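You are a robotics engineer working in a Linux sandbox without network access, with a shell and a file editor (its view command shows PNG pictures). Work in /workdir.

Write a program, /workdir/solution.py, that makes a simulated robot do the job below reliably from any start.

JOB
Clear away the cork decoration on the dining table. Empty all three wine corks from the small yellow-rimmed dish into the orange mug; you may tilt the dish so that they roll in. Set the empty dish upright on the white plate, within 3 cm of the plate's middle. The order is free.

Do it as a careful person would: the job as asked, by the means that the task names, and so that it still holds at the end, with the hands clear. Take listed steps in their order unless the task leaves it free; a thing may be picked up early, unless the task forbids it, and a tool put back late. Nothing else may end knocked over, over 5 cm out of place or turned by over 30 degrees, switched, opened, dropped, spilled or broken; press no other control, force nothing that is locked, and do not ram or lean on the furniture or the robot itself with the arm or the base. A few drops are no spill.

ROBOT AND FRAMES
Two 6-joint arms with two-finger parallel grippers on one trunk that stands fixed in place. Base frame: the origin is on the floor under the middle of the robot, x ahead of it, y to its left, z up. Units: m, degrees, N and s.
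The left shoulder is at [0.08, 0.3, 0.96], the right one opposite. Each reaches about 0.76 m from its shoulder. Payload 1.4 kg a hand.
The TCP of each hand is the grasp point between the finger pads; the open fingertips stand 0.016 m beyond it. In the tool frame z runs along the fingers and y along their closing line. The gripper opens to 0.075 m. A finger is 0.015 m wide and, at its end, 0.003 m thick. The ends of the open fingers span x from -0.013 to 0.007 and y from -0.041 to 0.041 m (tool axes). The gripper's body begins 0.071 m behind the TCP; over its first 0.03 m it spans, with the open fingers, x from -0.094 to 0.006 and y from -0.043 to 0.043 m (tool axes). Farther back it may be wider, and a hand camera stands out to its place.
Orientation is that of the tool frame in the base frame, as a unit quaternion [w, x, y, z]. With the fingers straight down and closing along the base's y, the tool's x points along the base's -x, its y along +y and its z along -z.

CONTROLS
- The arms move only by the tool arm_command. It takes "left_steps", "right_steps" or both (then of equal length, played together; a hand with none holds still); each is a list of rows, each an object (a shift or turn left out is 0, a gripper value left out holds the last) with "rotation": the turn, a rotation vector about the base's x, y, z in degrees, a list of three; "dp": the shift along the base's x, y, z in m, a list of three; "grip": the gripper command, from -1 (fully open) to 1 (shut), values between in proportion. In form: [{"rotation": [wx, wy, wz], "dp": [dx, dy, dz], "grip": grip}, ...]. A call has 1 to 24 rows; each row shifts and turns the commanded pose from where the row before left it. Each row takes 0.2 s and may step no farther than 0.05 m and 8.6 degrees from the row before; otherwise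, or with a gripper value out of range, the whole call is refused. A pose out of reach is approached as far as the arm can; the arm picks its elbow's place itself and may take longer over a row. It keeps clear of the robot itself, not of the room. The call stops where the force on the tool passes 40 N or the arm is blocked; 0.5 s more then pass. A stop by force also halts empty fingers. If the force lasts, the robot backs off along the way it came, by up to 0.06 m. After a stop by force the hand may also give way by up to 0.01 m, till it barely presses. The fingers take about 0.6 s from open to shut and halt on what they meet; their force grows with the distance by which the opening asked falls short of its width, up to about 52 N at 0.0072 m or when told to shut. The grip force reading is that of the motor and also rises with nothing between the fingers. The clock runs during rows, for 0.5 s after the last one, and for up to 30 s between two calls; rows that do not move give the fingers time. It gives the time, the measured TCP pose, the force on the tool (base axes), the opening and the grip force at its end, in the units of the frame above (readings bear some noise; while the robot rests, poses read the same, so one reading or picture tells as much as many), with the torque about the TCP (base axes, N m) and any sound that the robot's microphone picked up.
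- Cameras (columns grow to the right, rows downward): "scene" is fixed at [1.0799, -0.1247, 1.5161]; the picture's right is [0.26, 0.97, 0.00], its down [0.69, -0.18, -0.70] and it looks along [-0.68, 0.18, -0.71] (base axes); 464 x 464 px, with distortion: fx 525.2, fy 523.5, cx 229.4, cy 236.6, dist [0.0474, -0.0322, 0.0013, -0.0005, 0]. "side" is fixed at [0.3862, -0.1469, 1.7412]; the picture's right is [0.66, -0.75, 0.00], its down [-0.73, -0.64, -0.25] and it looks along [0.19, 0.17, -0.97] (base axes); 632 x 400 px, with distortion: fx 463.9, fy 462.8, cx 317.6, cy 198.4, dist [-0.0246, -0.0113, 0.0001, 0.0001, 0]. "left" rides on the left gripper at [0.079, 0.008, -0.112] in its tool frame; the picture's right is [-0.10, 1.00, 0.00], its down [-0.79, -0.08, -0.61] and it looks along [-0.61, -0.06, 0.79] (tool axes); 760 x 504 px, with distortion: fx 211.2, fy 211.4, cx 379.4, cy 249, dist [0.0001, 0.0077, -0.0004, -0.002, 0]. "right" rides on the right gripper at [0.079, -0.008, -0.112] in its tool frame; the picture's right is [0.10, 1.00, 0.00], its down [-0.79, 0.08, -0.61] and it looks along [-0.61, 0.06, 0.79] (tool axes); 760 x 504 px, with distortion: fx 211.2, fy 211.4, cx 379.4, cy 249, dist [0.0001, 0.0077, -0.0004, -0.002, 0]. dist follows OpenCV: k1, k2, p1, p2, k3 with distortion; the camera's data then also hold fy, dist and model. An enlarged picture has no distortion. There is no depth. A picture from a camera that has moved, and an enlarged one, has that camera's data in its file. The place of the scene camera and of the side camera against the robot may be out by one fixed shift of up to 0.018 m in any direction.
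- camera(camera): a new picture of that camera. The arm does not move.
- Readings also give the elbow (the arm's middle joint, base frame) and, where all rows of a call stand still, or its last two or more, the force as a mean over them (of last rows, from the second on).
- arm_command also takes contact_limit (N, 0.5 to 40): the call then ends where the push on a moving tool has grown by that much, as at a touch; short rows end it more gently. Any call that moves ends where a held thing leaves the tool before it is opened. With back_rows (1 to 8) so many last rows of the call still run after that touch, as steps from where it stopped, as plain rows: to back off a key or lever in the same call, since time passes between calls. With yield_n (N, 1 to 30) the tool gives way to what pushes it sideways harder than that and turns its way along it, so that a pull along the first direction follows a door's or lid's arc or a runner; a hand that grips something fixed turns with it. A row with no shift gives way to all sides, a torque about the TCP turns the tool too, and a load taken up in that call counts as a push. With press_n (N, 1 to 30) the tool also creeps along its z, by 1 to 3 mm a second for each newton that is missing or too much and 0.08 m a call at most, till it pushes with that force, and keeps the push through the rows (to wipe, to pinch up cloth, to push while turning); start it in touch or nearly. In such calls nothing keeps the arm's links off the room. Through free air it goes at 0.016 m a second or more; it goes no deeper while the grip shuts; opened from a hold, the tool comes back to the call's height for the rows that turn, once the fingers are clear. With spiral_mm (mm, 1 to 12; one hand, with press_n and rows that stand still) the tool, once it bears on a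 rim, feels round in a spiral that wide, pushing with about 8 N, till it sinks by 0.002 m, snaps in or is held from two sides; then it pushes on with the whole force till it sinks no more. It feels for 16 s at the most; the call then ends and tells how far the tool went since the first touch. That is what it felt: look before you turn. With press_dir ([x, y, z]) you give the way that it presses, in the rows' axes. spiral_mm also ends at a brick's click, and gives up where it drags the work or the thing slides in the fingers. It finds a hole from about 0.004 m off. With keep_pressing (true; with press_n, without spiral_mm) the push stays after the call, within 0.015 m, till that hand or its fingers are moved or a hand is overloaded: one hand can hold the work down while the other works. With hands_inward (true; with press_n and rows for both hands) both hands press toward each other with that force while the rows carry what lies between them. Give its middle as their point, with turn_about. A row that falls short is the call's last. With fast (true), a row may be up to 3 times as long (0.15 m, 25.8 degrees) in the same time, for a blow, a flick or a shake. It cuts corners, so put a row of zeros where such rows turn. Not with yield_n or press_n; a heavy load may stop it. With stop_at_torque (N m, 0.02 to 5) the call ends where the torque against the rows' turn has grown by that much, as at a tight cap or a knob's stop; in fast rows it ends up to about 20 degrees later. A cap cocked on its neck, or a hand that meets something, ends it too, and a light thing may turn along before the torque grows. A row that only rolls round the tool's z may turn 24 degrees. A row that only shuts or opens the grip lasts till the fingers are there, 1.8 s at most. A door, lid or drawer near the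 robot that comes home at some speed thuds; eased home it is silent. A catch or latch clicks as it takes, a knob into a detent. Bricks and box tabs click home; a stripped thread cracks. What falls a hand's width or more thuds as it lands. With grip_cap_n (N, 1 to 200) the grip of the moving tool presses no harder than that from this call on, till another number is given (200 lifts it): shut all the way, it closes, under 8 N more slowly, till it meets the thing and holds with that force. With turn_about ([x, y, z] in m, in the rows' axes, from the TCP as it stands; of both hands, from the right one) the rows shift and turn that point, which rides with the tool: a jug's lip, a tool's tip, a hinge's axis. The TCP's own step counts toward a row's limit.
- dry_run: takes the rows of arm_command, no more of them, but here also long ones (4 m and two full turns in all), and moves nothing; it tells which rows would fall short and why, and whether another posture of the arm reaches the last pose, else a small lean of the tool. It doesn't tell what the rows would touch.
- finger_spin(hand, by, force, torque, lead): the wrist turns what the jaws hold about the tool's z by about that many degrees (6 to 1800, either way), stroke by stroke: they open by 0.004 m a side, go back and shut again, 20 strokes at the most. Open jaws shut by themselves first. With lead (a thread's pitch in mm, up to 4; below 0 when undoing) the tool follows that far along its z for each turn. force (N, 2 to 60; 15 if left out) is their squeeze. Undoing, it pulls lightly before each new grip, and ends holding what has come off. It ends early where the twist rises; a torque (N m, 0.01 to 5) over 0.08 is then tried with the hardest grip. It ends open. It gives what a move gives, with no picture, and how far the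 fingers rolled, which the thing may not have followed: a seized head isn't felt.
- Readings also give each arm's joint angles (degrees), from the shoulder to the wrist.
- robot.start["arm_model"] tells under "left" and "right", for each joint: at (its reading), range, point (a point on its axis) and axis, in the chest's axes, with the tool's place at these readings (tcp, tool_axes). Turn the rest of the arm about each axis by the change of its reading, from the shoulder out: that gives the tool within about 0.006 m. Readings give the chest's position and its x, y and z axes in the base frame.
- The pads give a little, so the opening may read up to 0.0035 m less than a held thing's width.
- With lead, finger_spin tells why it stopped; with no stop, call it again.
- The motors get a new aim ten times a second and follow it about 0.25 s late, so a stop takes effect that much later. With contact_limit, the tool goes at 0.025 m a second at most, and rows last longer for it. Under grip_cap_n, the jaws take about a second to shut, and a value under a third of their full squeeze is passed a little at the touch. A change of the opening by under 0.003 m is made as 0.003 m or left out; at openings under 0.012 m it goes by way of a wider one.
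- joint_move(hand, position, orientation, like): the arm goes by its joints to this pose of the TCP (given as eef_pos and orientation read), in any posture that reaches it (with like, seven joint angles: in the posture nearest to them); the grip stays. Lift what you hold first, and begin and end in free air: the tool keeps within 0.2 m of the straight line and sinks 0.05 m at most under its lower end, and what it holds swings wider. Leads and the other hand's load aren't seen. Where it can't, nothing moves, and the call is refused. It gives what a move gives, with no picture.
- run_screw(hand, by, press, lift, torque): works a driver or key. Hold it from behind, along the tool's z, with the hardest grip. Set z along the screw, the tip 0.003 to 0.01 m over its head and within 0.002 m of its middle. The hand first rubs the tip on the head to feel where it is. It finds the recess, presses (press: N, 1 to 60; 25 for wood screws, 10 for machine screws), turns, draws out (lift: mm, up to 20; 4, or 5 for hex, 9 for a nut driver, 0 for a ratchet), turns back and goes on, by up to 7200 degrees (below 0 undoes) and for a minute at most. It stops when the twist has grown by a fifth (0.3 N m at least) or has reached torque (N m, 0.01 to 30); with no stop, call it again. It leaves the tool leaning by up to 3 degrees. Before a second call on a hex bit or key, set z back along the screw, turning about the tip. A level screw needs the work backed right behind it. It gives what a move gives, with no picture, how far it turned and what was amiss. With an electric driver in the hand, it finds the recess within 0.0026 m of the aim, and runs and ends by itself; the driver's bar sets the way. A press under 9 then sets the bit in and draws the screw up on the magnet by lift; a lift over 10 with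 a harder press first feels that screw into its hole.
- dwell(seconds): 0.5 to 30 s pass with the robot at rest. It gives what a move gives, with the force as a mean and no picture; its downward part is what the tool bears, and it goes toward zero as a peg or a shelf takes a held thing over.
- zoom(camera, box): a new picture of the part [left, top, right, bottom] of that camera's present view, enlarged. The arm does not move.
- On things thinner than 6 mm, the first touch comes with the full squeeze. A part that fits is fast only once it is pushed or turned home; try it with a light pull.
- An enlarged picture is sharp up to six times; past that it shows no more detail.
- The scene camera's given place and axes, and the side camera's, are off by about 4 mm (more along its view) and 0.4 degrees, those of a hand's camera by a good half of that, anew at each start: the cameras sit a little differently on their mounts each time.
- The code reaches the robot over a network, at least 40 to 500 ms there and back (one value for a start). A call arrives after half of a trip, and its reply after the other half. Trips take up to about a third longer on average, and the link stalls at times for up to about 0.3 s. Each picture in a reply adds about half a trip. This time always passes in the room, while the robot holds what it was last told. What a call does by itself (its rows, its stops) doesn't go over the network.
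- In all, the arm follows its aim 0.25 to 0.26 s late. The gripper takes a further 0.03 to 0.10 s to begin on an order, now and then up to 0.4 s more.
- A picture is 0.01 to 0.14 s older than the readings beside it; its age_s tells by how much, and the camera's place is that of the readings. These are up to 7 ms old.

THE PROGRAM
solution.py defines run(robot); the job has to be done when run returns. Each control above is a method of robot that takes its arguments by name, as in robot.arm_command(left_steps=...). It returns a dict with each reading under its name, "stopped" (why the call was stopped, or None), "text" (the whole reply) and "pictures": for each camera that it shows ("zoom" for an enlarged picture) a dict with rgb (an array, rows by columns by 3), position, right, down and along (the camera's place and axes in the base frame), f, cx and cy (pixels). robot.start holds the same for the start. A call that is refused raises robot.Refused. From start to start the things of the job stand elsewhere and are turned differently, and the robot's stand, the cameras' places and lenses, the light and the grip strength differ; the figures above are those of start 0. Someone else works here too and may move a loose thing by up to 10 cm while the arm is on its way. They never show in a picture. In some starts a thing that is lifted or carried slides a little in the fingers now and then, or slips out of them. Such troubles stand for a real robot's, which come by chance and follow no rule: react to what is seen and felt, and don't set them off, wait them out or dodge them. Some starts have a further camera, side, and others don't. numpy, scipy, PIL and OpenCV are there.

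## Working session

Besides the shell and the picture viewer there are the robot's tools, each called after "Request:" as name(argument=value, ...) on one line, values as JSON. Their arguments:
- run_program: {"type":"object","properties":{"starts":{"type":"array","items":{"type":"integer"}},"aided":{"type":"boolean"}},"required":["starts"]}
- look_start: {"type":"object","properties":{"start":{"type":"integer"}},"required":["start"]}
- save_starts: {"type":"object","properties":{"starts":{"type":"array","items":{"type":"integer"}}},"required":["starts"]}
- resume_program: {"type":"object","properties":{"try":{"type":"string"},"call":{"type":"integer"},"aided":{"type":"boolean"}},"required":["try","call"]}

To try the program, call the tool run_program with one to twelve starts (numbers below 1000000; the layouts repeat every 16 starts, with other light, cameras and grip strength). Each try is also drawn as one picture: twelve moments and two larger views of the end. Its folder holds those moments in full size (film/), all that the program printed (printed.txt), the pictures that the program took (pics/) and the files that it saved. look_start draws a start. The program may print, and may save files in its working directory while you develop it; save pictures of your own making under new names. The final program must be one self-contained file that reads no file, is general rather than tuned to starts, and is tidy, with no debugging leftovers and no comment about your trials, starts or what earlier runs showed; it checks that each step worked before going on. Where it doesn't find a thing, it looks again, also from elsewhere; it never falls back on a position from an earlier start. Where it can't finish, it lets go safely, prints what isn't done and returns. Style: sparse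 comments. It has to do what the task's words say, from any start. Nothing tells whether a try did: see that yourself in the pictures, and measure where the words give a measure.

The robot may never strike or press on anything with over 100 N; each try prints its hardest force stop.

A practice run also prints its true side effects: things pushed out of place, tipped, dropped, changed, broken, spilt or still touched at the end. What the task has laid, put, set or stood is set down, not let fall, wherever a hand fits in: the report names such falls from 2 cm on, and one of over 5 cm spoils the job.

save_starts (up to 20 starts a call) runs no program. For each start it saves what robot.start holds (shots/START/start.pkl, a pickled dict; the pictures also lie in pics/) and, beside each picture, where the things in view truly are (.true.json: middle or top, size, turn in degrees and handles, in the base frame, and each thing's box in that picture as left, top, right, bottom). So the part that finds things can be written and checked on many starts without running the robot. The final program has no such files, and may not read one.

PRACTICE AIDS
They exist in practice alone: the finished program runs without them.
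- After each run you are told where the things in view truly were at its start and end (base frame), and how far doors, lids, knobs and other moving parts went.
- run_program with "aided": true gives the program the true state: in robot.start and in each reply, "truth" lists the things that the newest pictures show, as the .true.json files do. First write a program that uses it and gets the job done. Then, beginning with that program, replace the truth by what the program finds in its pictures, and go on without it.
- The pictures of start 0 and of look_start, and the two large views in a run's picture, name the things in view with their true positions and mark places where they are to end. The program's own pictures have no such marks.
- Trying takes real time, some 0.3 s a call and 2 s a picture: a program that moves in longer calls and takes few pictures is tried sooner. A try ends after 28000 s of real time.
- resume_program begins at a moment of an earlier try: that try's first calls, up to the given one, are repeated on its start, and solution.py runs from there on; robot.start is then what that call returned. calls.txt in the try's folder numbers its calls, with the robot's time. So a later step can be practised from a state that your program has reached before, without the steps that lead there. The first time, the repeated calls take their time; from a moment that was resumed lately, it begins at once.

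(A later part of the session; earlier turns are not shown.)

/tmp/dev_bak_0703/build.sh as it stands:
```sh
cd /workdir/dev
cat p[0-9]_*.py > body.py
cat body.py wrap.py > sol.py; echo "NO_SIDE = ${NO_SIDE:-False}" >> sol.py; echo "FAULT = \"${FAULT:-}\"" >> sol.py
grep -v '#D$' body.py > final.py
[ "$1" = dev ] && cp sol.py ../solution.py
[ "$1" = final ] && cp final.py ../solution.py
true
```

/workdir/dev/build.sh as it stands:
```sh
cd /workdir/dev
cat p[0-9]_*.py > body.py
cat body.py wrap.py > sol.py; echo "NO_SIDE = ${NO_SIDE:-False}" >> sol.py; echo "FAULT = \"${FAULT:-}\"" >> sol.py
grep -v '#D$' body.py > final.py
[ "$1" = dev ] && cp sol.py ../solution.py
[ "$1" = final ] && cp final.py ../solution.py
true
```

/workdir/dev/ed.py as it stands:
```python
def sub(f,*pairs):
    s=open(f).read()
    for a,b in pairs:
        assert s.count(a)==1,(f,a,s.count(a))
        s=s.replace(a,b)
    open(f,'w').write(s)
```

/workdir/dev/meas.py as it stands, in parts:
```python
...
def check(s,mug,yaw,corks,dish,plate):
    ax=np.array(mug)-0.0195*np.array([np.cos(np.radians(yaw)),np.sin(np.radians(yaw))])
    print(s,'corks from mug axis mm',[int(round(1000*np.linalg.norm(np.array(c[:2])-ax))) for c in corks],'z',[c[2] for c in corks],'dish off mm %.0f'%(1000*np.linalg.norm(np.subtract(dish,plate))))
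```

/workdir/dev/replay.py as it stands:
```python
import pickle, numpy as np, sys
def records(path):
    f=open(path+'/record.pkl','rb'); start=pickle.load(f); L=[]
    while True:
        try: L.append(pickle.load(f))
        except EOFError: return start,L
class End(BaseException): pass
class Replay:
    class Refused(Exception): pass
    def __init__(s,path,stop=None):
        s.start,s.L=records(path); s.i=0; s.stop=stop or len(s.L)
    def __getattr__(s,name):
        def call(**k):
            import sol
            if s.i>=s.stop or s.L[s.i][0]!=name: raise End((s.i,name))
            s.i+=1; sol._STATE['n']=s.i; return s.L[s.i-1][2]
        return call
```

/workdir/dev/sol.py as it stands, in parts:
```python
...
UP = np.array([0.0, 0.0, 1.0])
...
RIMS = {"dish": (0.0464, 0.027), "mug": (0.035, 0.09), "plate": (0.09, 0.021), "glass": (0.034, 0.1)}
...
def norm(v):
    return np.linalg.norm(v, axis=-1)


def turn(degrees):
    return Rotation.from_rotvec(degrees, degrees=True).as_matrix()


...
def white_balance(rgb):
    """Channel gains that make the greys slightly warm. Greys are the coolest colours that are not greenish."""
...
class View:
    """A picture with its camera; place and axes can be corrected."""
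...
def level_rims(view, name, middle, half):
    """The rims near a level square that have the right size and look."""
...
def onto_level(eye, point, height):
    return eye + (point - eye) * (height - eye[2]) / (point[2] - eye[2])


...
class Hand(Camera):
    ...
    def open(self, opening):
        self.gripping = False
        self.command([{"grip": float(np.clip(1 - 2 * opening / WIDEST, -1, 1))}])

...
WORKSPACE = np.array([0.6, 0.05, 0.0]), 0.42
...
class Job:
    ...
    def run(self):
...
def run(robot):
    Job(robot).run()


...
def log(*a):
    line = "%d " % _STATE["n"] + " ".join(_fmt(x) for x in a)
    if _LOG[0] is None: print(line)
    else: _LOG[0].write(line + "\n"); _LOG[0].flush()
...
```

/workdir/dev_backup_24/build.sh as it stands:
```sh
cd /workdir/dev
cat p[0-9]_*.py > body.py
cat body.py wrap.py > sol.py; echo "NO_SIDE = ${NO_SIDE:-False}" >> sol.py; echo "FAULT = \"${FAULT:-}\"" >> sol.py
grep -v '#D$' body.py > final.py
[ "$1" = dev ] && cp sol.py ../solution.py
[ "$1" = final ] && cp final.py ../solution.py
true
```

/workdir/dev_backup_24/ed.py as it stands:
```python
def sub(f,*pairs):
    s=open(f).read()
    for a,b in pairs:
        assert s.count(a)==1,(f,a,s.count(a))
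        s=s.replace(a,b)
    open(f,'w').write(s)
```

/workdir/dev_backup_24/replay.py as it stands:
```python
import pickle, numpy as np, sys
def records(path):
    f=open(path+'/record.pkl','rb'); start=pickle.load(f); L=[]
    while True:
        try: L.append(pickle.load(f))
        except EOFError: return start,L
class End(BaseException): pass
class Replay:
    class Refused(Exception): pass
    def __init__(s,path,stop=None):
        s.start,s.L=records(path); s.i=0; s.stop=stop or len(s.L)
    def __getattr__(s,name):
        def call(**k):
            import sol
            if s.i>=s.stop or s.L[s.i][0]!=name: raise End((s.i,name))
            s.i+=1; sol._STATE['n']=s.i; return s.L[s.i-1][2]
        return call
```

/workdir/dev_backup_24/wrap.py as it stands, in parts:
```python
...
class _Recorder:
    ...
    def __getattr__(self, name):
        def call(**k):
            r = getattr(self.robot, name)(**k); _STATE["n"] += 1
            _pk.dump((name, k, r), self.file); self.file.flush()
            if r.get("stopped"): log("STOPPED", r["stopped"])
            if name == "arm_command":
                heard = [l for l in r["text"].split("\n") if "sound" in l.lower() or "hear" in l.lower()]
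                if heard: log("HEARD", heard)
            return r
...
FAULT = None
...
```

```bash
cd /workdir; grep -v "likely\|stray?" runs/024_start52451/log.txt | awk '$1>=156' | cut -c1-170 | head -70; sed -n 175,330p dev/p4_plan.py
```

```text
156   go right [0.3805 -0.3514 1.07] off [-0.6702 2.9 -2.1] [-0.1361 0.3424 0.1612]
158   go left [0.3588 0.1433 0.9185] off [0.7694 1.6 9.3] [0.1449 -0.5957 0.5762]
160 register left [1.24 -2.7 -0.9823] [-3.8 12.1 10.5] {dish:1.00 plate:0.64}
161   go left [0.3578 0.1403 0.8397] off [-0.2485 -1.46 0.6399] [-0.4940 0.2121 -0.1955]
162   go left [0.3574 0.1412 0.8274] off [-0.6485 -0.5615 -2.1] [0.1351 0.2759 0.0488]
163   go left [0.3589 0.1408 0.8248] off [0.8515 -0.9615 2.1] [0.0059 -0.1196 -0.0525]
164   go left [0.3567 0.1419 0.8205] off [-1.35 0.1385 -0.8171] [0.0059 -0.1196 -0.0525]
165   go left [0.3576 0.1420 0.8174] off [-0.4485 0.2385 -0.1000] [0.0570 -0.0501 0.1205]
167 register left [1.33 -2.7 -1.24] [-2.8 10.4 9.7] {dish:0.90 plate:0.54}
168   go left [0.3602 0.1407 0.8023] off [-3.2 0.7634 -3.1] [0.3971 0.4304 -0.0814]
169   go left [0.3682 0.1387 0.7969] off [0.3474 0.2884 1.06] [-0.0979 0.0151 0.2250]
170   go left [0.3695 0.1383 0.7904] off [-0.2787 0.5555 -1.26] [-0.0979 0.0151 0.2250]
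171   go left [0.3727 0.1372 0.7885] off [1.29 0.0206 0.3784] [0.0728 0.0686 -0.0673]
172   go left [0.3721 0.1372 0.7863] off [-0.4627 0.4196 0.6785] [0.1004 0.2249 -0.0705]
173 shut 0.0039
175   go left [0.3715 0.1374 0.7865] off [-0.3000 0.0000 -6.3] [0.1423 0.2335 -0.0504]
176   go left [0.3674 0.1388 0.7901] off [-4.4 1.40 -3.0] [0.4823 1.01 -0.1576]
177   go left [0.3700 0.1375 0.7941] off [-1.8 0.1000 -0.9500] [0.1701 0.3900 -0.0536]
178   go left [0.3709 0.1378 0.7974] off [-0.9000 0.4000 0.1500] [0.0753 0.0823 0.1080]
179   go left [0.3710 0.1383 0.8000] off [-0.8000 0.9000 -0.4000] [0.0360 0.0875 0.2634]
180   go left [0.3716 0.1374 0.8008] off [-0.2000 0.0000 -0.3000] [-0.0159 0.0183 0.0902]
181 held dish Rim([0.4161 0.1235 0.8012] [-0.0610 0.0258 0.9978] 0.7500) [0.0000 -3.0 0.0000] [0.2423 1.7 0.6348] 0.0036
181 setting -0.0000 [-0.0000 -0.0000 -2.4 -0.9787 -5.9] [0.5891 0.2450 0.7958] [0.7089 52.1 61.8 45.3 7.0 -71.4] [0.5247 0.1015 0.8238]
182   go left [0.3746 0.1364 0.8126] off [3.0 -1.00 1.42] [0.0318 -0.5013 -0.1567]
183   go left [0.3715 0.1372 0.8164] off [-0.1000 -0.2000 -1.27] [0.0376 0.0785 -0.0897]
184   go left [0.3706 0.1378 0.8198] off [-1.00 0.4000 0.0367] [0.0078 0.1675 -0.2640]
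185   go left [0.3718 0.1378 0.8229] off [0.2000 0.4000 0.1000] [-0.1164 -0.1394 0.0529]
186 STOPPED stopped in row 4 (left hand): the held thing left the tool; the commanded pose is now the measured one
186 SETBACK left hand: stopped in row 4 (left hand): the held thing left the tool; the commanded pose is now the measured one
187 SETBACK the dish has slipped out
188   go left [0.4354 0.1109 0.9085] off [-1.00 1.6 -5.7] [0.3906 0.8502 0.0638]
189   go right [0.3800 -0.2154 1.07] off [-1.17 -2.5 -2.1] [-0.1758 0.3539 -0.2789]
190   go left [0.3895 0.2349 1.07] off [-0.2702 -4.9 1.31] [-0.7559 0.9163 -0.5896]
192   confirm scene dish Rim([0.4386 0.1143 0.7862] [0.0000 -0.0000 1.0000] 1.00) True
192 locate scene dish [0.4385 0.1144 0.7592]
193 register right [1.05 -1.33 -1.03] [-11.1 16.2 12.6] {dish:0.97 mug:0.93 plate:0.90}
194 register left [1.7 -2.6 -0.5462] [-6.9 8.4 11.6] {dish:1.00 mug:0.96 plate:0.88}
194 observe (dish mug plate glass) 1
195   dish view scene [0.2576 0.0091 0.3393] [0.0000 -0.0000 1.0000] 1.00
196   dish view right [-0.3283 -0.3663 -0.9259] [-0.0000 -0.0000 1.0000] 0.9306
197   dish view left [-0.5218 -0.4911 -0.8714] [-0.0000 0.0000 1.0000] 0.9444
197 corks 3 0.0000 ()
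209 strays 0 False
209 plan dish left -1.6 [0.3947 0.0994 0.7856] [-43.5 36.9 93.8 36.6 -22.9 30.2]
210   go right [0.3814 -0.3527 1.07] off [0.0298 1.7 -0.9859] [-0.2020 0.1297 0.2715]
212   go left [0.3796 0.0961 0.9130] off [-0.6008 1.7 3.8] [-0.7943 0.1899 0.0116]
214 register left [1.23 -2.3 -1.46] [-4.7 4.5 10.7] {dish:1.00 plate:0.78}
215   go left [0.3812 0.0938 0.8450] off [0.9946 -0.5839 6.0] [0.0612 -0.3549 -0.7154]
216   go left [0.3805 0.0935 0.8317] off [0.2946 -0.8839 -1.30] [0.1743 -0.2026 0.0805]
217   go left [0.3819 0.0942 0.8253] off [1.7 -0.1839 0.2172] [-0.0378 -0.2542 0.2870]
218   go left [0.3795 0.0951 0.8205] off [-0.7054 0.7161 -1.06] [0.2986 0.1547 0.0439]
219   go left [0.3810 0.0940 0.8189] off [0.7946 -0.3839 1.40] [-0.2086 -0.1622 -0.1050]
220   go left [0.3807 0.0939 0.8172] off [0.4946 -0.4839 0.2049] [-0.2086 -0.1622 -0.1050]
222 register left [1.13 -2.5 -1.6] [-4.3 4.7 9.6] {dish:0.93 plate:0.44}
223   go left [0.3832 0.0970 0.8041] off [-2.5 0.6593 -0.8860] [0.0656 0.0409 0.0626]
224   go left [0.3866 0.1000 0.7948] off [-3.1 2.3 -1.5] [0.4354 0.3544 0.0813]
225   go left [0.3931 0.0988 0.7908] off [1.07 0.2995 -0.4936] [0.2624 0.3111 0.1330]
226   go left [0.3961 0.0950 0.7895] off [2.4 -4.1 1.7] [-0.7727 -0.5817 -0.2600]
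227   go left [0.3950 0.0978 0.7868] off [0.5588 -1.5 0.7215] [-0.2863 -0.2523 -0.0473]
228   go left [0.3941 0.0991 0.7845] off [-0.5673 -0.3003 -1.09] [-0.0718 0.0379 -0.0680]
229 shut 0.0057
231   go left [0.3931 0.1000 0.7840] off [0.0000 0.2000 -6.3] [0.0000 0.0000 0.0000]
232   go left [0.3890 0.1042 0.7852] off [-4.1 4.4 -5.3] [1.11 1.09 -0.0051]
233   go left [0.3902 0.1021 0.7885] off [-2.9 2.3 -2.7] [0.5043 1.25 -0.0659]
234   go left [0.3928 0.0981 0.7940] off [-0.3000 -1.7 1.0000] [-0.4769 0.2517 -0.2559]
235   go left [0.3947 0.0988 0.7963] off [1.6 -1.00 -0.7000] [-0.4774 -0.2668 0.0588]
236   go left [0.3929 0.1018 0.7982] off [-0.2000 2.0 -0.3000] [0.3321 0.0344 0.0141]
237 held dish Rim([0.4393 0.1149 0.8012] [-0.0440 -0.0227 0.9988] 0.8056) [0.0000 -3.0 -6.0] [2.0 -2.2 1.6] 0.0057
237 setting -2.3 [-2.3 -0.1533 -4.8 -0.6652 -8.6] [0.5871 0.2179 0.7926] [-16.8 57.1 53.3 50.9 -13.1 56.5] [0.4900 0.1598 0.8206]
238   go left [0.3922 0.1019 0.8079] off [-0.7000 0.1000 -0.3691] [0.6115 -0.4557 0.1811]
        out = norm((wrist - self.base)[..., :2]) - self.offset - short * np.sin(pitch)
        rise = wrist[..., 2] - self.base[2] - short * np.cos(pitch)
        bend = np.arccos(np.clip((out ** 2 + rise ** 2 - upper ** 2 - fore ** 2) / (2 * upper * fore), -1, 1))
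        shoulder = np.arctan2(out, rise) - np.arctan2(fore * np.sin(bend), upper + fore * np.cos(bend))
        return np.stack([heading, *np.degrees([shoulder, bend, pitch - shoulder - bend, yaw, roll])], -1)

    def pose(self, joints):
        pitches = np.cumsum(joints[..., 1:4], -1)
        axes = leaning(joints[..., 0], 180 - pitches[..., 2], joints[..., 5], joints[..., 4])
        out, heading = self.offset + np.sin(np.radians(pitches)) @ self.links, np.radians(joints[..., 0])
        wrist = np.stack([out * np.cos(heading), out * np.sin(heading), np.cos(np.radians(pitches)) @ self.links], -1)
        return self.base + wrist - axes @ self.wrist, axes

    def margin(self, places, axes):
        """Degrees left to the nearest joint limit or to a stretched elbow."""
        joints = self.joints(places, axes)
        return np.minimum(joints - self.limits[:, 0], self.limits[:, 1] - joints).min(-1)


# ---------------------------------------------------------------- plans

STANDOFF = 0.035
TRAVEL = 0.15


@dataclass
class Plan:
    score: float
    hand: object
    place: np.ndarray
    axes: np.ndarray
    opening: float
    aim: object = None

    def back(self, distance):
        return self.place - distance * self.axes[:, 2]


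def over(places, height):
    return np.concatenate([places[..., :2], np.maximum(places[..., 2:], height)], -1)


def way_in(table, places, axes, standoff=STANDOFF):
    """TCP places from a grasp back along the fingers and then up to travel height."""
    backs = [places - share * standoff * axes[..., 2] for share in (0, 0.3, 0.6, 1)]
    top = over(backs[-1], table.height + TRAVEL)
    return np.stack(backs + [backs[-1] + share * (top - backs[-1]) for share in (0.25, 0.5, 1)])


def reach_score(hand, way, axes):
    margin = np.min([hand.margin(places, axes) for places in (way[0], way[3], way[-1])], 0)
    return np.where(margin > 5, -0.12 * np.maximum(22 - margin, 0), -np.inf)


def room_score(gap):
    """Marks for the distance from things that the hand must not touch."""
    return np.where(gap > 0.004, -300 * np.maximum(0.02 - gap, 0), -np.inf)


def sight_score(table, places, axes, point):
    """Marks for how well the hand camera sees what lies around a point."""
    eyes = places + axes @ CAMERA
    covered = table.hidden(eyes[:, None], point + circle(RIMS["dish"][0], 8)).mean(1)
    return -6 * covered - 15 * np.maximum(0.5 - unit(eyes - point)[:, 2], 0)


def novelty(hand, places, axes, tried):
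    """A deduction for a hand that has failed, the more so in a like pose."""
    marks = np.zeros(len(places))
    for plan in tried:
        alike = (norm(places - plan.place) < 0.012) & (np.einsum("nij,ij->n", axes, plan.axes) > 2.75)
        marks -= (plan.hand is hand) + 3 * alike
    return marks


def plan_cork(hand, table, corks, index, tried):
    """The best grasp of one cork by one hand, across its middle or by its two ends."""
    cork, others = corks[index], corks[:index] + corks[index + 1:]
    pitch, lean = grid(np.arange(-5, 56, 5.0), np.arange(-30, 31, 7.5)).T
    fingers = leaning(hand.linkage.heading(cork.centre), pitch, 0, lean)[..., 2]
    fingers = fingers[np.abs(fingers @ cork.axis) < 0.995]
    sideways = unit(np.cross(fingers, cork.axis))
    endways = np.cross(cork.axis, sideways)
    endways = endways[np.unique(np.round(endways @ across(cork.axis)[0] / 0.06), return_index=True)[1]]
    kinds = [(frames(sign * sideways, fingers), 2 * CORK_RADIUS, slide, gap, 0.007)
             for sign, slide, gap in product((1, -1), (-0.007, 0, 0.007), (0.0045, 0.008))]
    kinds += [(frames(sign * np.tile(cork.axis, (len(endways), 1)), endways), 2 * CORK_HALF, 0, gap, short)
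              for sign, gap, short in product((1, -1), (0.0045, 0.007), (0.007, 0.01))]
    pinned = sum(other.distance(cork.surface() + 0.008 * UP).min() < -0.003 for other in others)
    best = None
    for axes, width, slide, gap, short in kinds:
        places = cork.centre + slide * cork.axis - axes @ [0, 0, short]
        score = reach_score(hand, way_in(table, places, axes), axes)
        keep = np.isfinite(score) & (axes[:, 2, 2] < -0.5)
        if not keep.any():
            continue
        places, axes, score = places[keep], axes[keep], score[keep]
        way, opening = way_in(table, places, axes), width + 2 * gap
        tips = placed(finger_points(opening), way[:3], axes)
        firm = table.distance(tips, ("dish", "plate", "top")).min((0, 2))
        loose = np.min([np.ones(len(places))] + [other.distance(tips).min((0, 2)) for other in others], 0)
        score += room_score(np.minimum(table.distance(placed(hand_points(opening), way, axes), TALL).min((0, 2)),
                                       table.distance(placed(BODY_POINTS, places, axes), ("dish", "top")).min(1)))
        score -= 700 * np.maximum(0.004 - firm, 0) + 400 * (0.008 - gap)
        score -= 500 * np.maximum(0.005 - loose, 0) + 700 * np.maximum(-loose, 0)
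        score -= 4 * (1 + axes[:, 2, 2]) + 3 * axes[:, 2, 1] ** 2
        score -= 100 * abs(slide) + 300 * (short - 0.007) + 6 * pinned
        score += sight_score(table, way[3], axes, cork.centre + 0.01 * UP) + novelty(hand, places, axes, tried)
        k = score.argmax()
        if np.isfinite(score[k]) and (best is None or score[k] > best.score):
            best = Plan(score[k], hand, places[k], axes[k], opening, (cork, width))
    return best


def load_of(plan, corks):
    """The cork aimed at and any neighbour that the same grasp may catch by its ends, in the tool frame."""
    cork, width = plan.aim
    jaws = placed(finger_points(width), plan.place, plan.axes)
    return [Cork((other.centre - plan.place) @ plan.axes, other.axis @ plan.axes) for other in corks
            if other is cork or abs(other.axis @ plan.axes[:, 1]) > 0.9 and other.distance(jaws).min() < 0.008]


def plan_drop(hand, table, load, width, tried):
    """The lowest clear pose that has the load in the middle of the mug's mouth."""
    rim, cargo = table.rim("mug"), np.vstack([cork.surface() for cork in load])
    pitch, lean, roll, rise = grid(np.arange(0, 71, 5.0), [-15, 0, 15], np.arange(-105, 106, 15.0),
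                                   np.arange(-0.012, 0.025, 0.004)).T
    axes = leaning(hand.linkage.heading(rim), pitch, roll, lean)
    places = rim + rise[:, None] * UP - axes @ cargo.mean(0)
    top = over(places, table.height + TRAVEL)
    margin = np.minimum(hand.margin(places, axes), hand.margin(top, axes))
    keep = margin > 5
    if not keep.any():
        return None
    places, axes, rise, roll, margin = (a[keep] for a in (places, axes, rise, roll, margin))
    opening = width + 0.008
    mouth = table.distance(placed(np.vstack([hand_points(opening), cargo]), places, axes), ("mug",)).min(1)
    score = room_score(table.distance(placed(hand_points(opening), places, axes), ("glass", "top")).min(1))
    score += np.where(mouth > 0.002, -1000 * np.maximum(0.007 - mouth, 0), -np.inf)
    score -= 150 * rise + 0.12 * np.maximum(22 - margin, 0) + 3 * (1 + axes[:, 2, 2]) + 3 * axes[:, 2, 1] ** 2
    score -= 15 * np.maximum(0.45 - unit(places + axes @ CAMERA - rim)[:, 2], 0)
    score += novelty(hand, places, axes, tried) - 0.006 * np.abs(roll - hand.joints()[5])
    k = score.argmax()
    return Plan(score[k], hand, places[k], axes[k], opening) if np.isfinite(score[k]) else None


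WALL_SLOPE = 26.0
PINCH_OPEN, PINCH_RELEASE = 0.024, 0.018
RETREAT = 0.07


def plan_setting(hand, table, offsets, axes):
    """For each hold on the level dish: the marks, TCP place and axes of its best pose on the plate."""
    best = np.full(len(axes), -np.inf), np.zeros_like(offsets), axes.copy()
    middle = table.foot["plate"] + WELL * UP
    inward = unit((hand.linkage.base - middle) * [1, 1, 0])
```

```bash
cd /workdir/dev; python3 - <<'EOF'
from ed import sub
sub('wrap.py',
('''            r = getattr(self.robot, name)(**k); _STATE["n"] += 1
''','''            r = getattr(self.robot, name)(**k); _STATE["n"] += 1
            if "bright" in FAULT and name == "camera" and k["camera"] == "scene":
                p = r["pictures"]["scene"]; rgb = np.asarray(p["rgb"], float)
                p["rgb"] = np.uint8(np.minimum(rgb * max(1, 232 / np.median(rgb[300:, :, 0])), 255))
'''))
EOF
cat > t_tmp.py <<'EOF'
import glob,numpy as np
from PIL import Image
v={}
for f in glob.glob('../runs/*/pics/000_scene.png'):
    v[f.split('/')[2].split('start')[1]]=np.median(np.asarray(Image.open(f).convert('RGB'))[300:,:,0])
s=sorted(v.items(),key=lambda x:x[1]); print(len(s),s[:8],s[-12:]); print(np.percentile(list(v.values()),[5,25,50,75,95]))
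EOF
python3 t_tmp.py
```

```text
122 [('187215', np.float64(101.0)), ('24', np.float64(129.0)), ('61', np.float64(133.0)), ('63', np.float64(137.0)), ('108', np.float64(138.0)), ('15', np.float64(139.0)), ('11', np.float64(140.0)), ('40', np.float64(145.0))] [('58', np.float64(204.0)), ('36', np.float64(206.0)), ('17', np.float64(207.0)), ('62', np.float64(208.0)), ('46', np.float64(208.0)), ('215', np.float64(212.0)), ('41', np.float64(216.0)), ('222', np.float64(220.0)), ('3200', np.float64(220.0)), ('83605', np.float64(226.0)), ('6', np.float64(227.0)), ('48', np.float64(236.0))]
[140.25 164.   176.5  193.75 211.8 ]
```

```bash
cd /workdir/dev; sed -i 's/max(1, 232 \//max(1, 240 \//' wrap.py; NO_SIDE=True FAULT=bright sh build.sh dev; tail -2 ../solution.py
```

```text
NO_SIDE = True
FAULT = "bright"
```

Request:
run_program(starts=[48,6,83605,30023,41240,52457,63674,74891,86108,97325])

```text
start 48: the program ran to its end; ended at 317 s after 197 calls; force stops 0; side effects: none; picture: runs/025_start48/film.png
truly, at the start (base frame, m): wine cork middle [0.51, 0.025, 0.768], turned 43.0 degrees; mug middle [0.595, -0.195, 0.795], turned -156.0 degrees; wine cork middle [0.533, 0.004, 0.786], turned 53.0 degrees; wine cork middle [0.531, 0.035, 0.772], turned 43.0 degrees; small dish middle [0.516, 0.021, 0.765], turned 45.0 degrees; side plate middle [0.699, 0.166, 0.762], turned 45.0 degrees; tumbler middle [0.484, 0.223, 0.8], turned 45.0 degrees; spoon middle [0.42, 0.336, 0.752], turned -135.0 degrees
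truly, at the end (base frame, m): wine cork middle [0.604, -0.174, 0.778], turned 6.0 degrees; mug middle [0.595, -0.195, 0.795], turned -156.0 degrees; wine cork middle [0.609, -0.208, 0.777], turned -19.0 degrees; wine cork middle [0.622, -0.189, 0.778], turned 132.0 degrees; small dish middle [0.699, 0.166, 0.77], turned 40.0 degrees; side plate middle [0.699, 0.166, 0.762], turned 45.0 degrees; tumbler middle [0.484, 0.223, 0.8], turned 45.0 degrees; spoon middle [0.42, 0.336, 0.752], turned -135.0 degrees; dinner plate middle [0.537, 0.452, 0.762], turned 45.0 degrees
truly, parts that move: nutcracker lever turns from 0 (shut) to 60 (open) degrees: 0.1 at the start, 0.1 to 0.1 on the way, 0.1 at the end

start 6: the program ran to its end; ended at 283 s after 233 calls; force stops 0; side effects: none; picture: runs/025_start6/film.png
truly, at the start (base frame, m): wine cork middle [0.545, -0.01, 0.768], turned 43.0 degrees; mug middle [0.621, -0.184, 0.795], turned 79.0 degrees; wine cork middle [0.569, -0.031, 0.786], turned 53.0 degrees; wine cork middle [0.567, 0.0, 0.772], turned 43.0 degrees; small dish middle [0.552, -0.014, 0.765], turned 45.0 degrees; side plate middle [0.709, 0.152, 0.762], turned 146.0 degrees; spoon middle [0.455, 0.301, 0.752], turned -135.0 degrees; tumbler middle [0.52, 0.187, 0.8], turned 45.0 degrees; dinner plate middle [0.573, 0.417, 0.762], turned 45.0 degrees
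truly, at the end (base frame, m): wine cork middle [0.623, -0.194, 0.809], turned -19.0 degrees; mug middle [0.621, -0.184, 0.795], turned 79.0 degrees; wine cork middle [0.614, -0.221, 0.777], turned -6.0 degrees; wine cork middle [0.621, -0.197, 0.777], turned 34.0 degrees; small dish middle [0.71, 0.152, 0.77], turned 37.0 degrees; side plate middle [0.709, 0.152, 0.762], turned 146.0 degrees; tumbler middle [0.52, 0.187, 0.8], turned 45.0 degrees; spoon middle [0.455, 0.301, 0.752], turned -135.0 degrees; dinner plate middle [0.573, 0.417, 0.762], turned 45.0 degrees
truly, parts that move: nutcracker lever turns from 0 (shut) to 60 (open) degrees: 0.1 at the start, 0.1 to 0.1 on the way, 0.1 at the end

start 83605: the program ran to its end; ended at 248 s after 187 calls; force stops 0; side effects: none; picture: runs/025_start83605/film.png
truly, at the start (base frame, m): wine cork middle [0.475, 0.131, 0.768], turned 43.0 degrees; mug middle [0.436, -0.011, 0.795], turned -83.0 degrees; wine cork middle [0.498, 0.11, 0.786], turned 53.0 degrees; wine cork middle [0.496, 0.142, 0.772], turned 43.0 degrees; small dish middle [0.481, 0.127, 0.765], turned 45.0 degrees; side plate middle [0.656, 0.305, 0.762], turned 122.0 degrees; tumbler middle [0.449, 0.329, 0.8], turned 45.0 degrees; spoon middle [0.385, 0.443, 0.752], turned -135.0 degrees
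truly, at the end (base frame, m): wine cork middle [0.435, 0.001, 0.786], turned 144.0 degrees; mug middle [0.436, -0.011, 0.795], turned -83.0 degrees; wine cork middle [0.42, 0.005, 0.767], turned 9.0 degrees; wine cork middle [0.447, 0.015, 0.772], turned 80.0 degrees; small dish middle [0.657, 0.308, 0.77], turned 45.0 degrees; side plate middle [0.656, 0.305, 0.762], turned 122.0 degrees; tumbler middle [0.449, 0.329, 0.8], turned 45.0 degrees; spoon middle [0.385, 0.443, 0.752], turned -135.0 degrees
truly, parts that move: nutcracker lever turns from 0 (shut) to 60 (open) degrees: 0.1 at the start, 0.1 to 0.1 on the way, 0.1 at the end

start 30023: the program ran to its end; ended at 232 s after 188 calls; force stops 0; side effects: none; picture: runs/025_start30023/film.png
truly, at the start (base frame, m): wine cork middle [0.51, 0.096, 0.768], turned 43.0 degrees; mug middle [0.487, -0.044, 0.795], turned -55.0 degrees; wine cork middle [0.533, 0.075, 0.786], turned 53.0 degrees; wine cork middle [0.531, 0.106, 0.772], turned 43.0 degrees; small dish middle [0.516, 0.092, 0.765], turned 45.0 degrees; side plate middle [0.652, 0.253, 0.762], turned 134.0 degrees; tumbler middle [0.484, 0.293, 0.8], turned 45.0 degrees; spoon middle [0.42, 0.407, 0.752], turned -135.0 degrees
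truly, at the end (base frame, m): wine cork middle [0.463, -0.026, 0.79], turned -12.0 degrees; mug middle [0.487, -0.044, 0.795], turned -55.0 degrees; wine cork middle [0.476, -0.028, 0.767], turned 68.0 degrees; wine cork middle [0.492, -0.025, 0.789], turned 14.0 degrees; small dish middle [0.655, 0.252, 0.77], turned 61.0 degrees; side plate middle [0.652, 0.253, 0.762], turned 134.0 degrees; tumbler middle [0.484, 0.293, 0.8], turned 45.0 degrees; spoon middle [0.42, 0.407, 0.752], turned -135.0 degrees; dinner plate middle [0.537, 0.523, 0.762], turned 45.0 degrees
truly, parts that move: nutcracker lever turns from 0 (shut) to 60 (open) degrees: 0.1 at the start, 0.1 to 0.1 on the way, 0.1 at the end

start 41240: the program ran to its end; ended at 270 s after 246 calls; force stops 0; side effects: none; picture: runs/025_start41240/film.png
truly, at the start (base frame, m): wine cork middle [0.439, 0.096, 0.768], turned 43.0 degrees; mug middle [0.511, -0.06, 0.795], turned 126.0 degrees; wine cork middle [0.463, 0.075, 0.786], turned 53.0 degrees; wine cork middle [0.461, 0.106, 0.772], turned 43.0 degrees; small dish middle [0.446, 0.092, 0.765], turned 45.0 degrees; side plate middle [0.594, 0.221, 0.762], turned -49.0 degrees; tumbler middle [0.414, 0.293, 0.8], turned 45.0 degrees; spoon middle [0.349, 0.407, 0.752], turned -135.0 degrees; dinner plate middle [0.467, 0.523, 0.762], turned 45.0 degrees
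truly, at the end (base frame, m): wine cork middle [0.513, -0.075, 0.79], turned 36.0 degrees; mug middle [0.511, -0.06, 0.795], turned 126.0 degrees; wine cork middle [0.528, -0.07, 0.767], turned -58.0 degrees; wine cork middle [0.531, -0.066, 0.802], turned -114.0 degrees; small dish middle [0.595, 0.22, 0.77], turned 47.0 degrees; side plate middle [0.594, 0.221, 0.762], turned -49.0 degrees; tumbler middle [0.414, 0.293, 0.8], turned 45.0 degrees; spoon middle [0.349, 0.407, 0.752], turned -135.0 degrees; dinner plate middle [0.467, 0.523, 0.762], turned 45.0 degrees; nutcracker lever middle [0.809, 0.139, 0.925], turned to 0.1 degrees (shut 0.0, open 60.0)
truly, parts that move: nutcracker lever turns from 0 (shut) to 60 (open) degrees: 0.1 at the start, 0.1 to 0.1 on the way, 0.1 at the end

start 52457: the program ran to its end; ended at 242 s after 232 calls; force stops 0; side effects: none; picture: runs/025_start52457/film.png
truly, at the start (base frame, m): wine cork middle [0.51, 0.025, 0.768], turned 43.0 degrees; mug middle [0.574, -0.179, 0.795], turned 54.0 degrees; wine cork middle [0.533, 0.004, 0.786], turned 53.0 degrees; wine cork middle [0.531, 0.035, 0.772], turned 43.0 degrees; small dish middle [0.516, 0.021, 0.765], turned 45.0 degrees; side plate middle [0.636, 0.133, 0.762], turned 143.0 degrees; tumbler middle [0.484, 0.223, 0.8], turned 45.0 degrees; spoon middle [0.42, 0.336, 0.752], turned -135.0 degrees; dinner plate middle [0.537, 0.452, 0.762], turned 45.0 degrees
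truly, at the end (base frame, m): wine cork middle [0.562, -0.181, 0.79], turned 94.0 degrees; mug middle [0.574, -0.179, 0.795], turned 54.0 degrees; wine cork middle [0.557, -0.211, 0.777], turned 10.0 degrees; wine cork middle [0.566, -0.186, 0.767], turned 45.0 degrees; small dish middle [0.635, 0.134, 0.77], turned 54.0 degrees; side plate middle [0.636, 0.133, 0.762], turned 143.0 degrees; tumbler middle [0.484, 0.223, 0.8], turned 45.0 degrees; spoon middle [0.42, 0.336, 0.752], turned -135.0 degrees; dinner plate middle [0.537, 0.452, 0.762], turned 45.0 degrees
truly, parts that move: nutcracker lever turns from 0 (shut) to 60 (open) degrees: 0.1 at the start, 0.1 to 0.1 on the way, 0.1 at the end
Setback: the dish has moved

start 63674: the program ran to its end; ended at 284 s after 251 calls; force stops 0; side effects: none; picture: runs/025_start63674/film.png
truly, at the start (base frame, m): wine cork middle [0.51, 0.025, 0.768], turned 43.0 degrees; mug middle [0.587, -0.156, 0.795], turned 136.0 degrees; wine cork middle [0.533, 0.004, 0.786], turned 53.0 degrees; wine cork middle [0.531, 0.035, 0.772], turned 43.0 degrees; small dish middle [0.516, 0.021, 0.765], turned 45.0 degrees; side plate middle [0.675, 0.201, 0.762], turned -137.0 degrees; tumbler middle [0.484, 0.223, 0.8], turned 45.0 degrees; spoon middle [0.42, 0.336, 0.752], turned -135.0 degrees
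truly, at the end (base frame, m): wine cork middle [0.593, -0.157, 0.777], turned -97.0 degrees; mug middle [0.587, -0.156, 0.795], turned 136.0 degrees; wine cork middle [0.594, -0.183, 0.777], turned 10.0 degrees; wine cork middle [0.614, -0.172, 0.777], turned 97.0 degrees; small dish middle [0.679, 0.202, 0.77], turned 38.0 degrees; side plate middle [0.675, 0.201, 0.762], turned -137.0 degrees; tumbler middle [0.484, 0.223, 0.8], turned 45.0 degrees; spoon middle [0.42, 0.336, 0.752], turned -135.0 degrees; dinner plate middle [0.537, 0.452, 0.762], turned 45.0 degrees
truly, parts that move: nutcracker lever turns from 0 (shut) to 60 (open) degrees: 0.1 at the start, 0.1 to 0.1 on the way, 0.1 at the end

start 74891: the program ran to its end; ended at 334 s after 297 calls; force stops 0; side effects: none; picture: runs/025_start74891/film.png
truly, at the start (base frame, m): wine cork middle [0.475, 0.06, 0.768], turned 43.0 degrees; mug middle [0.583, -0.121, 0.795], turned 86.0 degrees; wine cork middle [0.498, 0.039, 0.786], turned 53.0 degrees; wine cork middle [0.496, 0.071, 0.772], turned 43.0 degrees; small dish middle [0.481, 0.056, 0.765], turned 45.0 degrees; side plate middle [0.59, 0.17, 0.762], turned -43.0 degrees; tumbler middle [0.449, 0.258, 0.8], turned 45.0 degrees; spoon middle [0.385, 0.372, 0.752], turned -135.0 degrees
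truly, at the end (base frame, m): wine cork middle [0.578, -0.149, 0.809], turned 34.0 degrees; mug middle [0.583, -0.121, 0.795], turned 86.0 degrees; wine cork middle [0.58, -0.154, 0.777], turned 14.0 degrees; wine cork middle [0.595, -0.135, 0.779], turned -8.0 degrees; small dish middle [0.592, 0.171, 0.77], turned 54.0 degrees; side plate middle [0.59, 0.17, 0.762], turned -43.0 degrees; tumbler middle [0.449, 0.258, 0.8], turned 45.0 degrees; spoon middle [0.385, 0.372, 0.752], turned -135.0 degrees; dinner plate middle [0.502, 0.488, 0.762], turned 45.0 degrees
truly, parts that move: nutcracker lever turns from 0 (shut) to 60 (open) degrees: 0.1 at the start, 0.1 to 0.1 on the way, 0.1 at the end
Setback: the dish has moved

start 86108: the program ran to its end; ended at 252 s after 195 calls; force stops 0; side effects: none; picture: runs/025_start86108/film.png
truly, at the start (base frame, m): wine cork middle [0.475, 0.061, 0.768], turned 43.0 degrees; mug middle [0.535, -0.073, 0.795], turned 139.0 degrees; wine cork middle [0.498, 0.039, 0.786], turned 53.0 degrees; wine cork middle [0.496, 0.071, 0.772], turned 43.0 degrees; small dish middle [0.481, 0.057, 0.765], turned 45.0 degrees; side plate middle [0.583, 0.177, 0.762], turned -42.0 degrees; tumbler middle [0.449, 0.258, 0.8], turned 45.0 degrees; spoon middle [0.385, 0.372, 0.752], turned -135.0 degrees
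truly, at the end (base frame, m): wine cork middle [0.551, -0.072, 0.79], turned -94.0 degrees; mug middle [0.535, -0.073, 0.795], turned 139.0 degrees; wine cork middle [0.534, -0.096, 0.777], turned 37.0 degrees; wine cork middle [0.554, -0.076, 0.767], turned 52.0 degrees; small dish middle [0.584, 0.177, 0.77], turned 36.0 degrees; side plate middle [0.583, 0.177, 0.762], turned -42.0 degrees; tumbler middle [0.449, 0.258, 0.8], turned 45.0 degrees; spoon middle [0.385, 0.372, 0.752], turned -135.0 degrees; dinner plate middle [0.502, 0.488, 0.762], turned 45.0 degrees
truly, parts that move: nutcracker lever turns from 0 (shut) to 60 (open) degrees: 0.1 at the start, 0.1 to 0.1 on the way, 0.1 at the end

start 97325: the program ran to its end; ended at 272 s after 191 calls; force stops 0; side effects: none; picture: runs/025_start97325/film.png
truly, at the start (base frame, m): wine cork middle [0.475, 0.061, 0.768], turned 43.0 degrees; mug middle [0.564, -0.156, 0.795], turned -126.0 degrees; wine cork middle [0.498, 0.039, 0.786], turned 53.0 degrees; wine cork middle [0.496, 0.071, 0.772], turned 43.0 degrees; small dish middle [0.481, 0.057, 0.765], turned 45.0 degrees; side plate middle [0.619, 0.163, 0.762], turned 137.0 degrees; tumbler middle [0.449, 0.258, 0.8], turned 45.0 degrees; spoon middle [0.385, 0.372, 0.752], turned -135.0 degrees
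truly, at the end (base frame, m): wine cork middle [0.573, -0.162, 0.777], turned 27.0 degrees; mug middle [0.564, -0.156, 0.795], turned -126.0 degrees; wine cork middle [0.568, -0.128, 0.767], turned -60.0 degrees; wine cork middle [0.594, -0.15, 0.777], turned -23.0 degrees; small dish middle [0.622, 0.164, 0.77], turned 35.0 degrees; side plate middle [0.619, 0.163, 0.762], turned 137.0 degrees; tumbler middle [0.449, 0.258, 0.8], turned 45.0 degrees; spoon middle [0.385, 0.372, 0.752], turned -135.0 degrees; dinner plate middle [0.502, 0.488, 0.762], turned 45.0 degrees
truly, parts that move: nutcracker lever turns from 0 (shut) to 60 (open) degrees: 0.1 at the start, 0.1 to 0.1 on the way, 0.1 at the end
```

```bash
cd /workdir/dev; cat meas.py; python3 - <<'EOF'
from meas import check
check(48,(0.595,-0.195),-156,[(0.604,-0.174,0.778),(0.609,-0.208,0.777),(0.622,-0.189,0.778)],(0.699,0.166),(0.699,0.166))
check(6,(0.621,-0.184),79,[(0.623,-0.194,0.809),(0.614,-0.221,0.777),(0.621,-0.197,0.777)],(0.71,0.152),(0.709,0.152))
check(83605,(0.436,-0.011),-83,[(0.435,0.001,0.786),(0.42,0.005,0.767),(0.447,0.015,0.772)],(0.657,0.308),(0.656,0.305))
check(30023,(0.487,-0.044),-55,[(0.463,-0.026,0.79),(0.476,-0.028,0.767),(0.492,-0.025,0.789)],(0.655,0.252),(0.652,0.253))
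check(41240,(0.511,-0.06),126,[(0.513,-0.075,0.79),(0.528,-0.07,0.767),(0.531,-0.066,0.802)],(0.595,0.22),(0.594,0.221))
check(52457,(0.574,-0.179),54,[(0.562,-0.181,0.79),(0.557,-0.211,0.777),(0.566,-0.186,0.767)],(0.635,0.134),(0.636,0.133))
check(63674,(0.587,-0.156),136,[(0.593,-0.157,0.777),(0.594,-0.183,0.777),(0.614,-0.172,0.777)],(0.679,0.202),(0.675,0.201))
check(74891,(0.583,-0.121),86,[(0.578,-0.149,0.809),(0.58,-0.154,0.777),(0.595,-0.135,0.779)],(0.592,0.171),(0.59,0.17))
check(86108,(0.535,-0.073),139,[(0.551,-0.072,0.79),(0.534,-0.096,0.777),(0.554,-0.076,0.767)],(0.584,0.177),(0.583,0.177))
check(97325,(0.564,-0.156),-126,[(0.573,-0.162,0.777),(0.568,-0.128,0.767),(0.594,-0.15,0.777)],(0.622,0.164),(0.619,0.163))
EOF
cd ..; for d in runs/025_*; do echo == $d; grep "SETBACK\|moved\|confirm.*False\|locate.*\(mug\|glass\|plate\)\|cpu" $d/log.txt | cut -c1-110 | awk '{printf "%s | ", $0} END {print ""}' | sed 's/ 0.7[0-9]*\]/]/g; s/locate //g'; grep observe $d/log.txt | grep -vc glass; done
```

```text
import numpy as np
def check(s,mug,yaw,corks,dish,plate):
    ax=np.array(mug)-0.0195*np.array([np.cos(np.radians(yaw)),np.sin(np.radians(yaw))])
    print(s,'corks from mug axis mm',[int(round(1000*np.linalg.norm(np.array(c[:2])-ax))) for c in corks],'z',[c[2] for c in corks],'dish off mm %.0f'%(1000*np.linalg.norm(np.subtract(dish,plate))))
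48 corks from mug axis mm [16, 21, 9] z [0.778, 0.777, 0.778] dish off mm 0
6 corks from mug axis mm [11, 18, 7] z [0.809, 0.777, 0.777] dish off mm 1
83605 corks from mug axis mm [7, 14, 15] z [0.786, 0.767, 0.772] dish off mm 3
30023 corks from mug axis mm [13, 0, 16] z [0.79, 0.767, 0.789] dish off mm 3
41240 corks from mug axis mm [9, 8, 13] z [0.79, 0.767, 0.802] dish off mm 1
52457 corks from mug axis mm [14, 17, 9] z [0.79, 0.777, 0.767] dish off mm 1
63674 corks from mug axis mm [15, 15, 13] z [0.777, 0.777, 0.777] dish off mm 4
74891 corks from mug axis mm [9, 14, 14] z [0.809, 0.777, 0.779] dish off mm 2
86108 corks from mug axis mm [14, 19, 11] z [0.79, 0.777, 0.767] dish off mm 1
97325 corks from mug axis mm [22, 14, 21] z [0.777, 0.767, 0.777] dish off mm 3
== runs/025_start30023
8 scene mug [0.4791 -0.0280] | 9 scene plate [0.6579 0.2527] | 9 scene glass [0.4900 0.2940] | 188 cpu 27.7 | 
0
== runs/025_start41240
7 scene mug [0.5369 -0.0798] | 8 scene plate [0.6109 0.2157] | 8 scene glass [0.4300 0.2880] | 246 cpu 27.3 | 
0
== runs/025_start48
6 scene mug [0.6087 -0.1998] | 7 scene plate [0.6976 0.1535] | 7 scene glass [0.4840 0.2100] | 197 cpu 24.6 | 
0
== runs/025_start52457
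6 scene mug [0.5660 -0.2008] | 7 scene plate [0.6369 0.1252] | 7 scene glass [0.4840 0.2120] | 132 moved scene dish [0.5097 0.0122] [0.5227 0.0938 0.8130] | 132 SETBACK the dish has moved | 232 cpu 32.4 | 
0
== runs/025_start6
6 scene mug [0.6056 -0.2181] | 7 scene plate [0.6995 0.1352] | 7 scene glass [0.5100 0.1720] | 233 cpu 28.1 | 
0
== runs/025_start63674
7 scene mug [0.5895 -0.1633] | 8 scene plate [0.6658 0.2066] | 8 scene glass [0.4740 0.2280] | 251 cpu 28.9 | 
0
== runs/025_start74891
7 scene mug [0.5964 -0.1511] | 8 scene plate [0.6044 0.1581] | 8 scene glass [0.4620 0.2460] | 203 moved scene dish [0.5037 0.0523] [0.4489 0.1033 0.8150] | 203 SETBACK the dish has moved | 297 cpu 33.8 | 
0
== runs/025_start83605
8 scene mug [0.4316 0.0207] | 9 scene plate [0.6514 0.3200] | 9 scene glass [0.4440 0.3420] | 187 cpu 26.8 | 
0
== runs/025_start86108
7 scene mug [0.5558 -0.0807] | 8 scene plate [0.5893 0.1819] | 8 scene glass [0.4540 0.2620] | 195 cpu 26.7 | 
0
== runs/025_start97325
8 scene mug [0.5724 -0.1262] | 9 scene plate [0.6167 0.1771] | 9 scene glass [0.4460 0.2720] | 191 cpu 25.8 | 
0
```

```bash
cd /workdir/dev; sh build.sh x; cat > t_false.py <<'EOF'
import sys,glob,re,pickle; sys.path.insert(0,'..')
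import sol; from sol import *
from multiprocessing import Pool
from replay import records
sol.log=lambda *a: None
def one(run):
    out=[]; ev={}; H=0.751
    lines=open(run+'/log.txt').read().split('\n')
    state={}; obs=[]; reg={}
    for l in lines:
        m=re.match(r'(\d+) locate (\w+) (\w+) \[(.*)\]',l)
        if m: state[m[3]]=np.array(m[4].split(),float)
        m=re.match(r'(\d+) set ',l)
        if m: state['dish']=state['plate']
        m=re.match(r'(\d+) register (\w+) \[(.*?)\] \[(.*?)\]',l)
        if m: reg[int(m[1])]=(np.array(m[3].split(),float),np.array(m[4].split(),float)/1000)
        m=re.match(r'(\d+) observe',l)
        if m and len(state)>=3: obs.append((int(m[1]),dict(state)))
    start,L=records(run); G={c:white_balance(p['rgb']) for c,p in start['pictures'].items()}
    for o,foot in obs[:1]+obs[2:3]+obs[-1:]:
        seen=set()
        for n in range(o,max(o-12,0),-1):
            call,k,r=L[n-1]
            if call=='arm_command': break
            if call!='camera' or k['camera'] in seen: continue
            cam=k['camera']; seen.add(cam); v=View(r['pictures'][cam],G[cam])
            if cam in('left','right') and n in reg:
                pivot=np.array(r[cam+'_eef_pos']) if cam+'_eef_pos' in r else v.place
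                sp=turn(reg[n][0]); v.place=pivot+reg[n][1]+sp@(v.place-pivot); v.axes=sp@v.axes
            for name in RIMS:
                if name not in foot: continue
                lvl=foot[name][2]+RIMS[name][1]; got=False
                for rim in level_rims(v,name,WORKSPACE[0]+lvl*UP,WORKSPACE[1]):
                    c=onto_level(v.place,rim.centre,lvl)
                    if norm((c-foot[name])[:2])<0.05: got=True; continue
                    near=min(foot,key=lambda k:norm(onto_level(v.place,rim.centre,foot[k][2]+RIMS[k][1])[:2]-foot[k][:2]))
                    d=norm(onto_level(v.place,rim.centre,foot[near][2]+RIMS[near][1])[:2]-foot[near][:2])
                    out.append((run[8:],n,cam,name,near if d<0.05 else 'other',c.round(2).tolist(),round(rim.share,2),got))
                out.append((run[8:],n,cam,name,'true',got))
    return out
if __name__=='__main__':
    runs=[p[:-11] for p in sorted(glob.glob('../runs/*/record.pkl')) if p[8:11]>='015' and '024_start48' not in p and '023_start48' not in p]
    with Pool(2) as p: res=sum(p.map(one,runs),[])
    pickle.dump(res,open('false.pkl','wb'))
    from collections import Counter
    print(len(runs))
    for cam in ('scene','side','right','left'):
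        print(cam,{name:'%d/%d'%(sum(r[5] for r in res if r[2:5]==(cam,name,'true')),sum(r[2:5]==(cam,name,'true') for r in res)) for name in RIMS})
    print(Counter(r[2:5] for r in res if r[4]!='true'))
EOF
time python3 t_false.py
```

```text
46
scene {'dish': '105/138', 'mug': '124/138', 'plate': '138/138', 'glass': '132/138'}
side {'dish': '18/24', 'mug': '22/24', 'plate': '24/24', 'glass': '19/24'}
right {'dish': '91/138', 'mug': '138/138', 'plate': '138/138', 'glass': '0/138'}
left {'dish': '107/138', 'mug': '138/138', 'plate': '138/138', 'glass': '122/138'}
Counter({('left', 'mug', 'other'): 32, ('right', 'mug', 'dish'): 24, ('right', 'dish', 'mug'): 10, ('right', 'dish', 'other'): 6, ('left', 'dish', 'mug'): 5, ('side', 'mug', 'other'): 3, ('left', 'mug', 'dish'): 1, ('left', 'plate', 'other'): 1})
real	2m16.596s
user	4m15.910s
sys	0m6.593s
```

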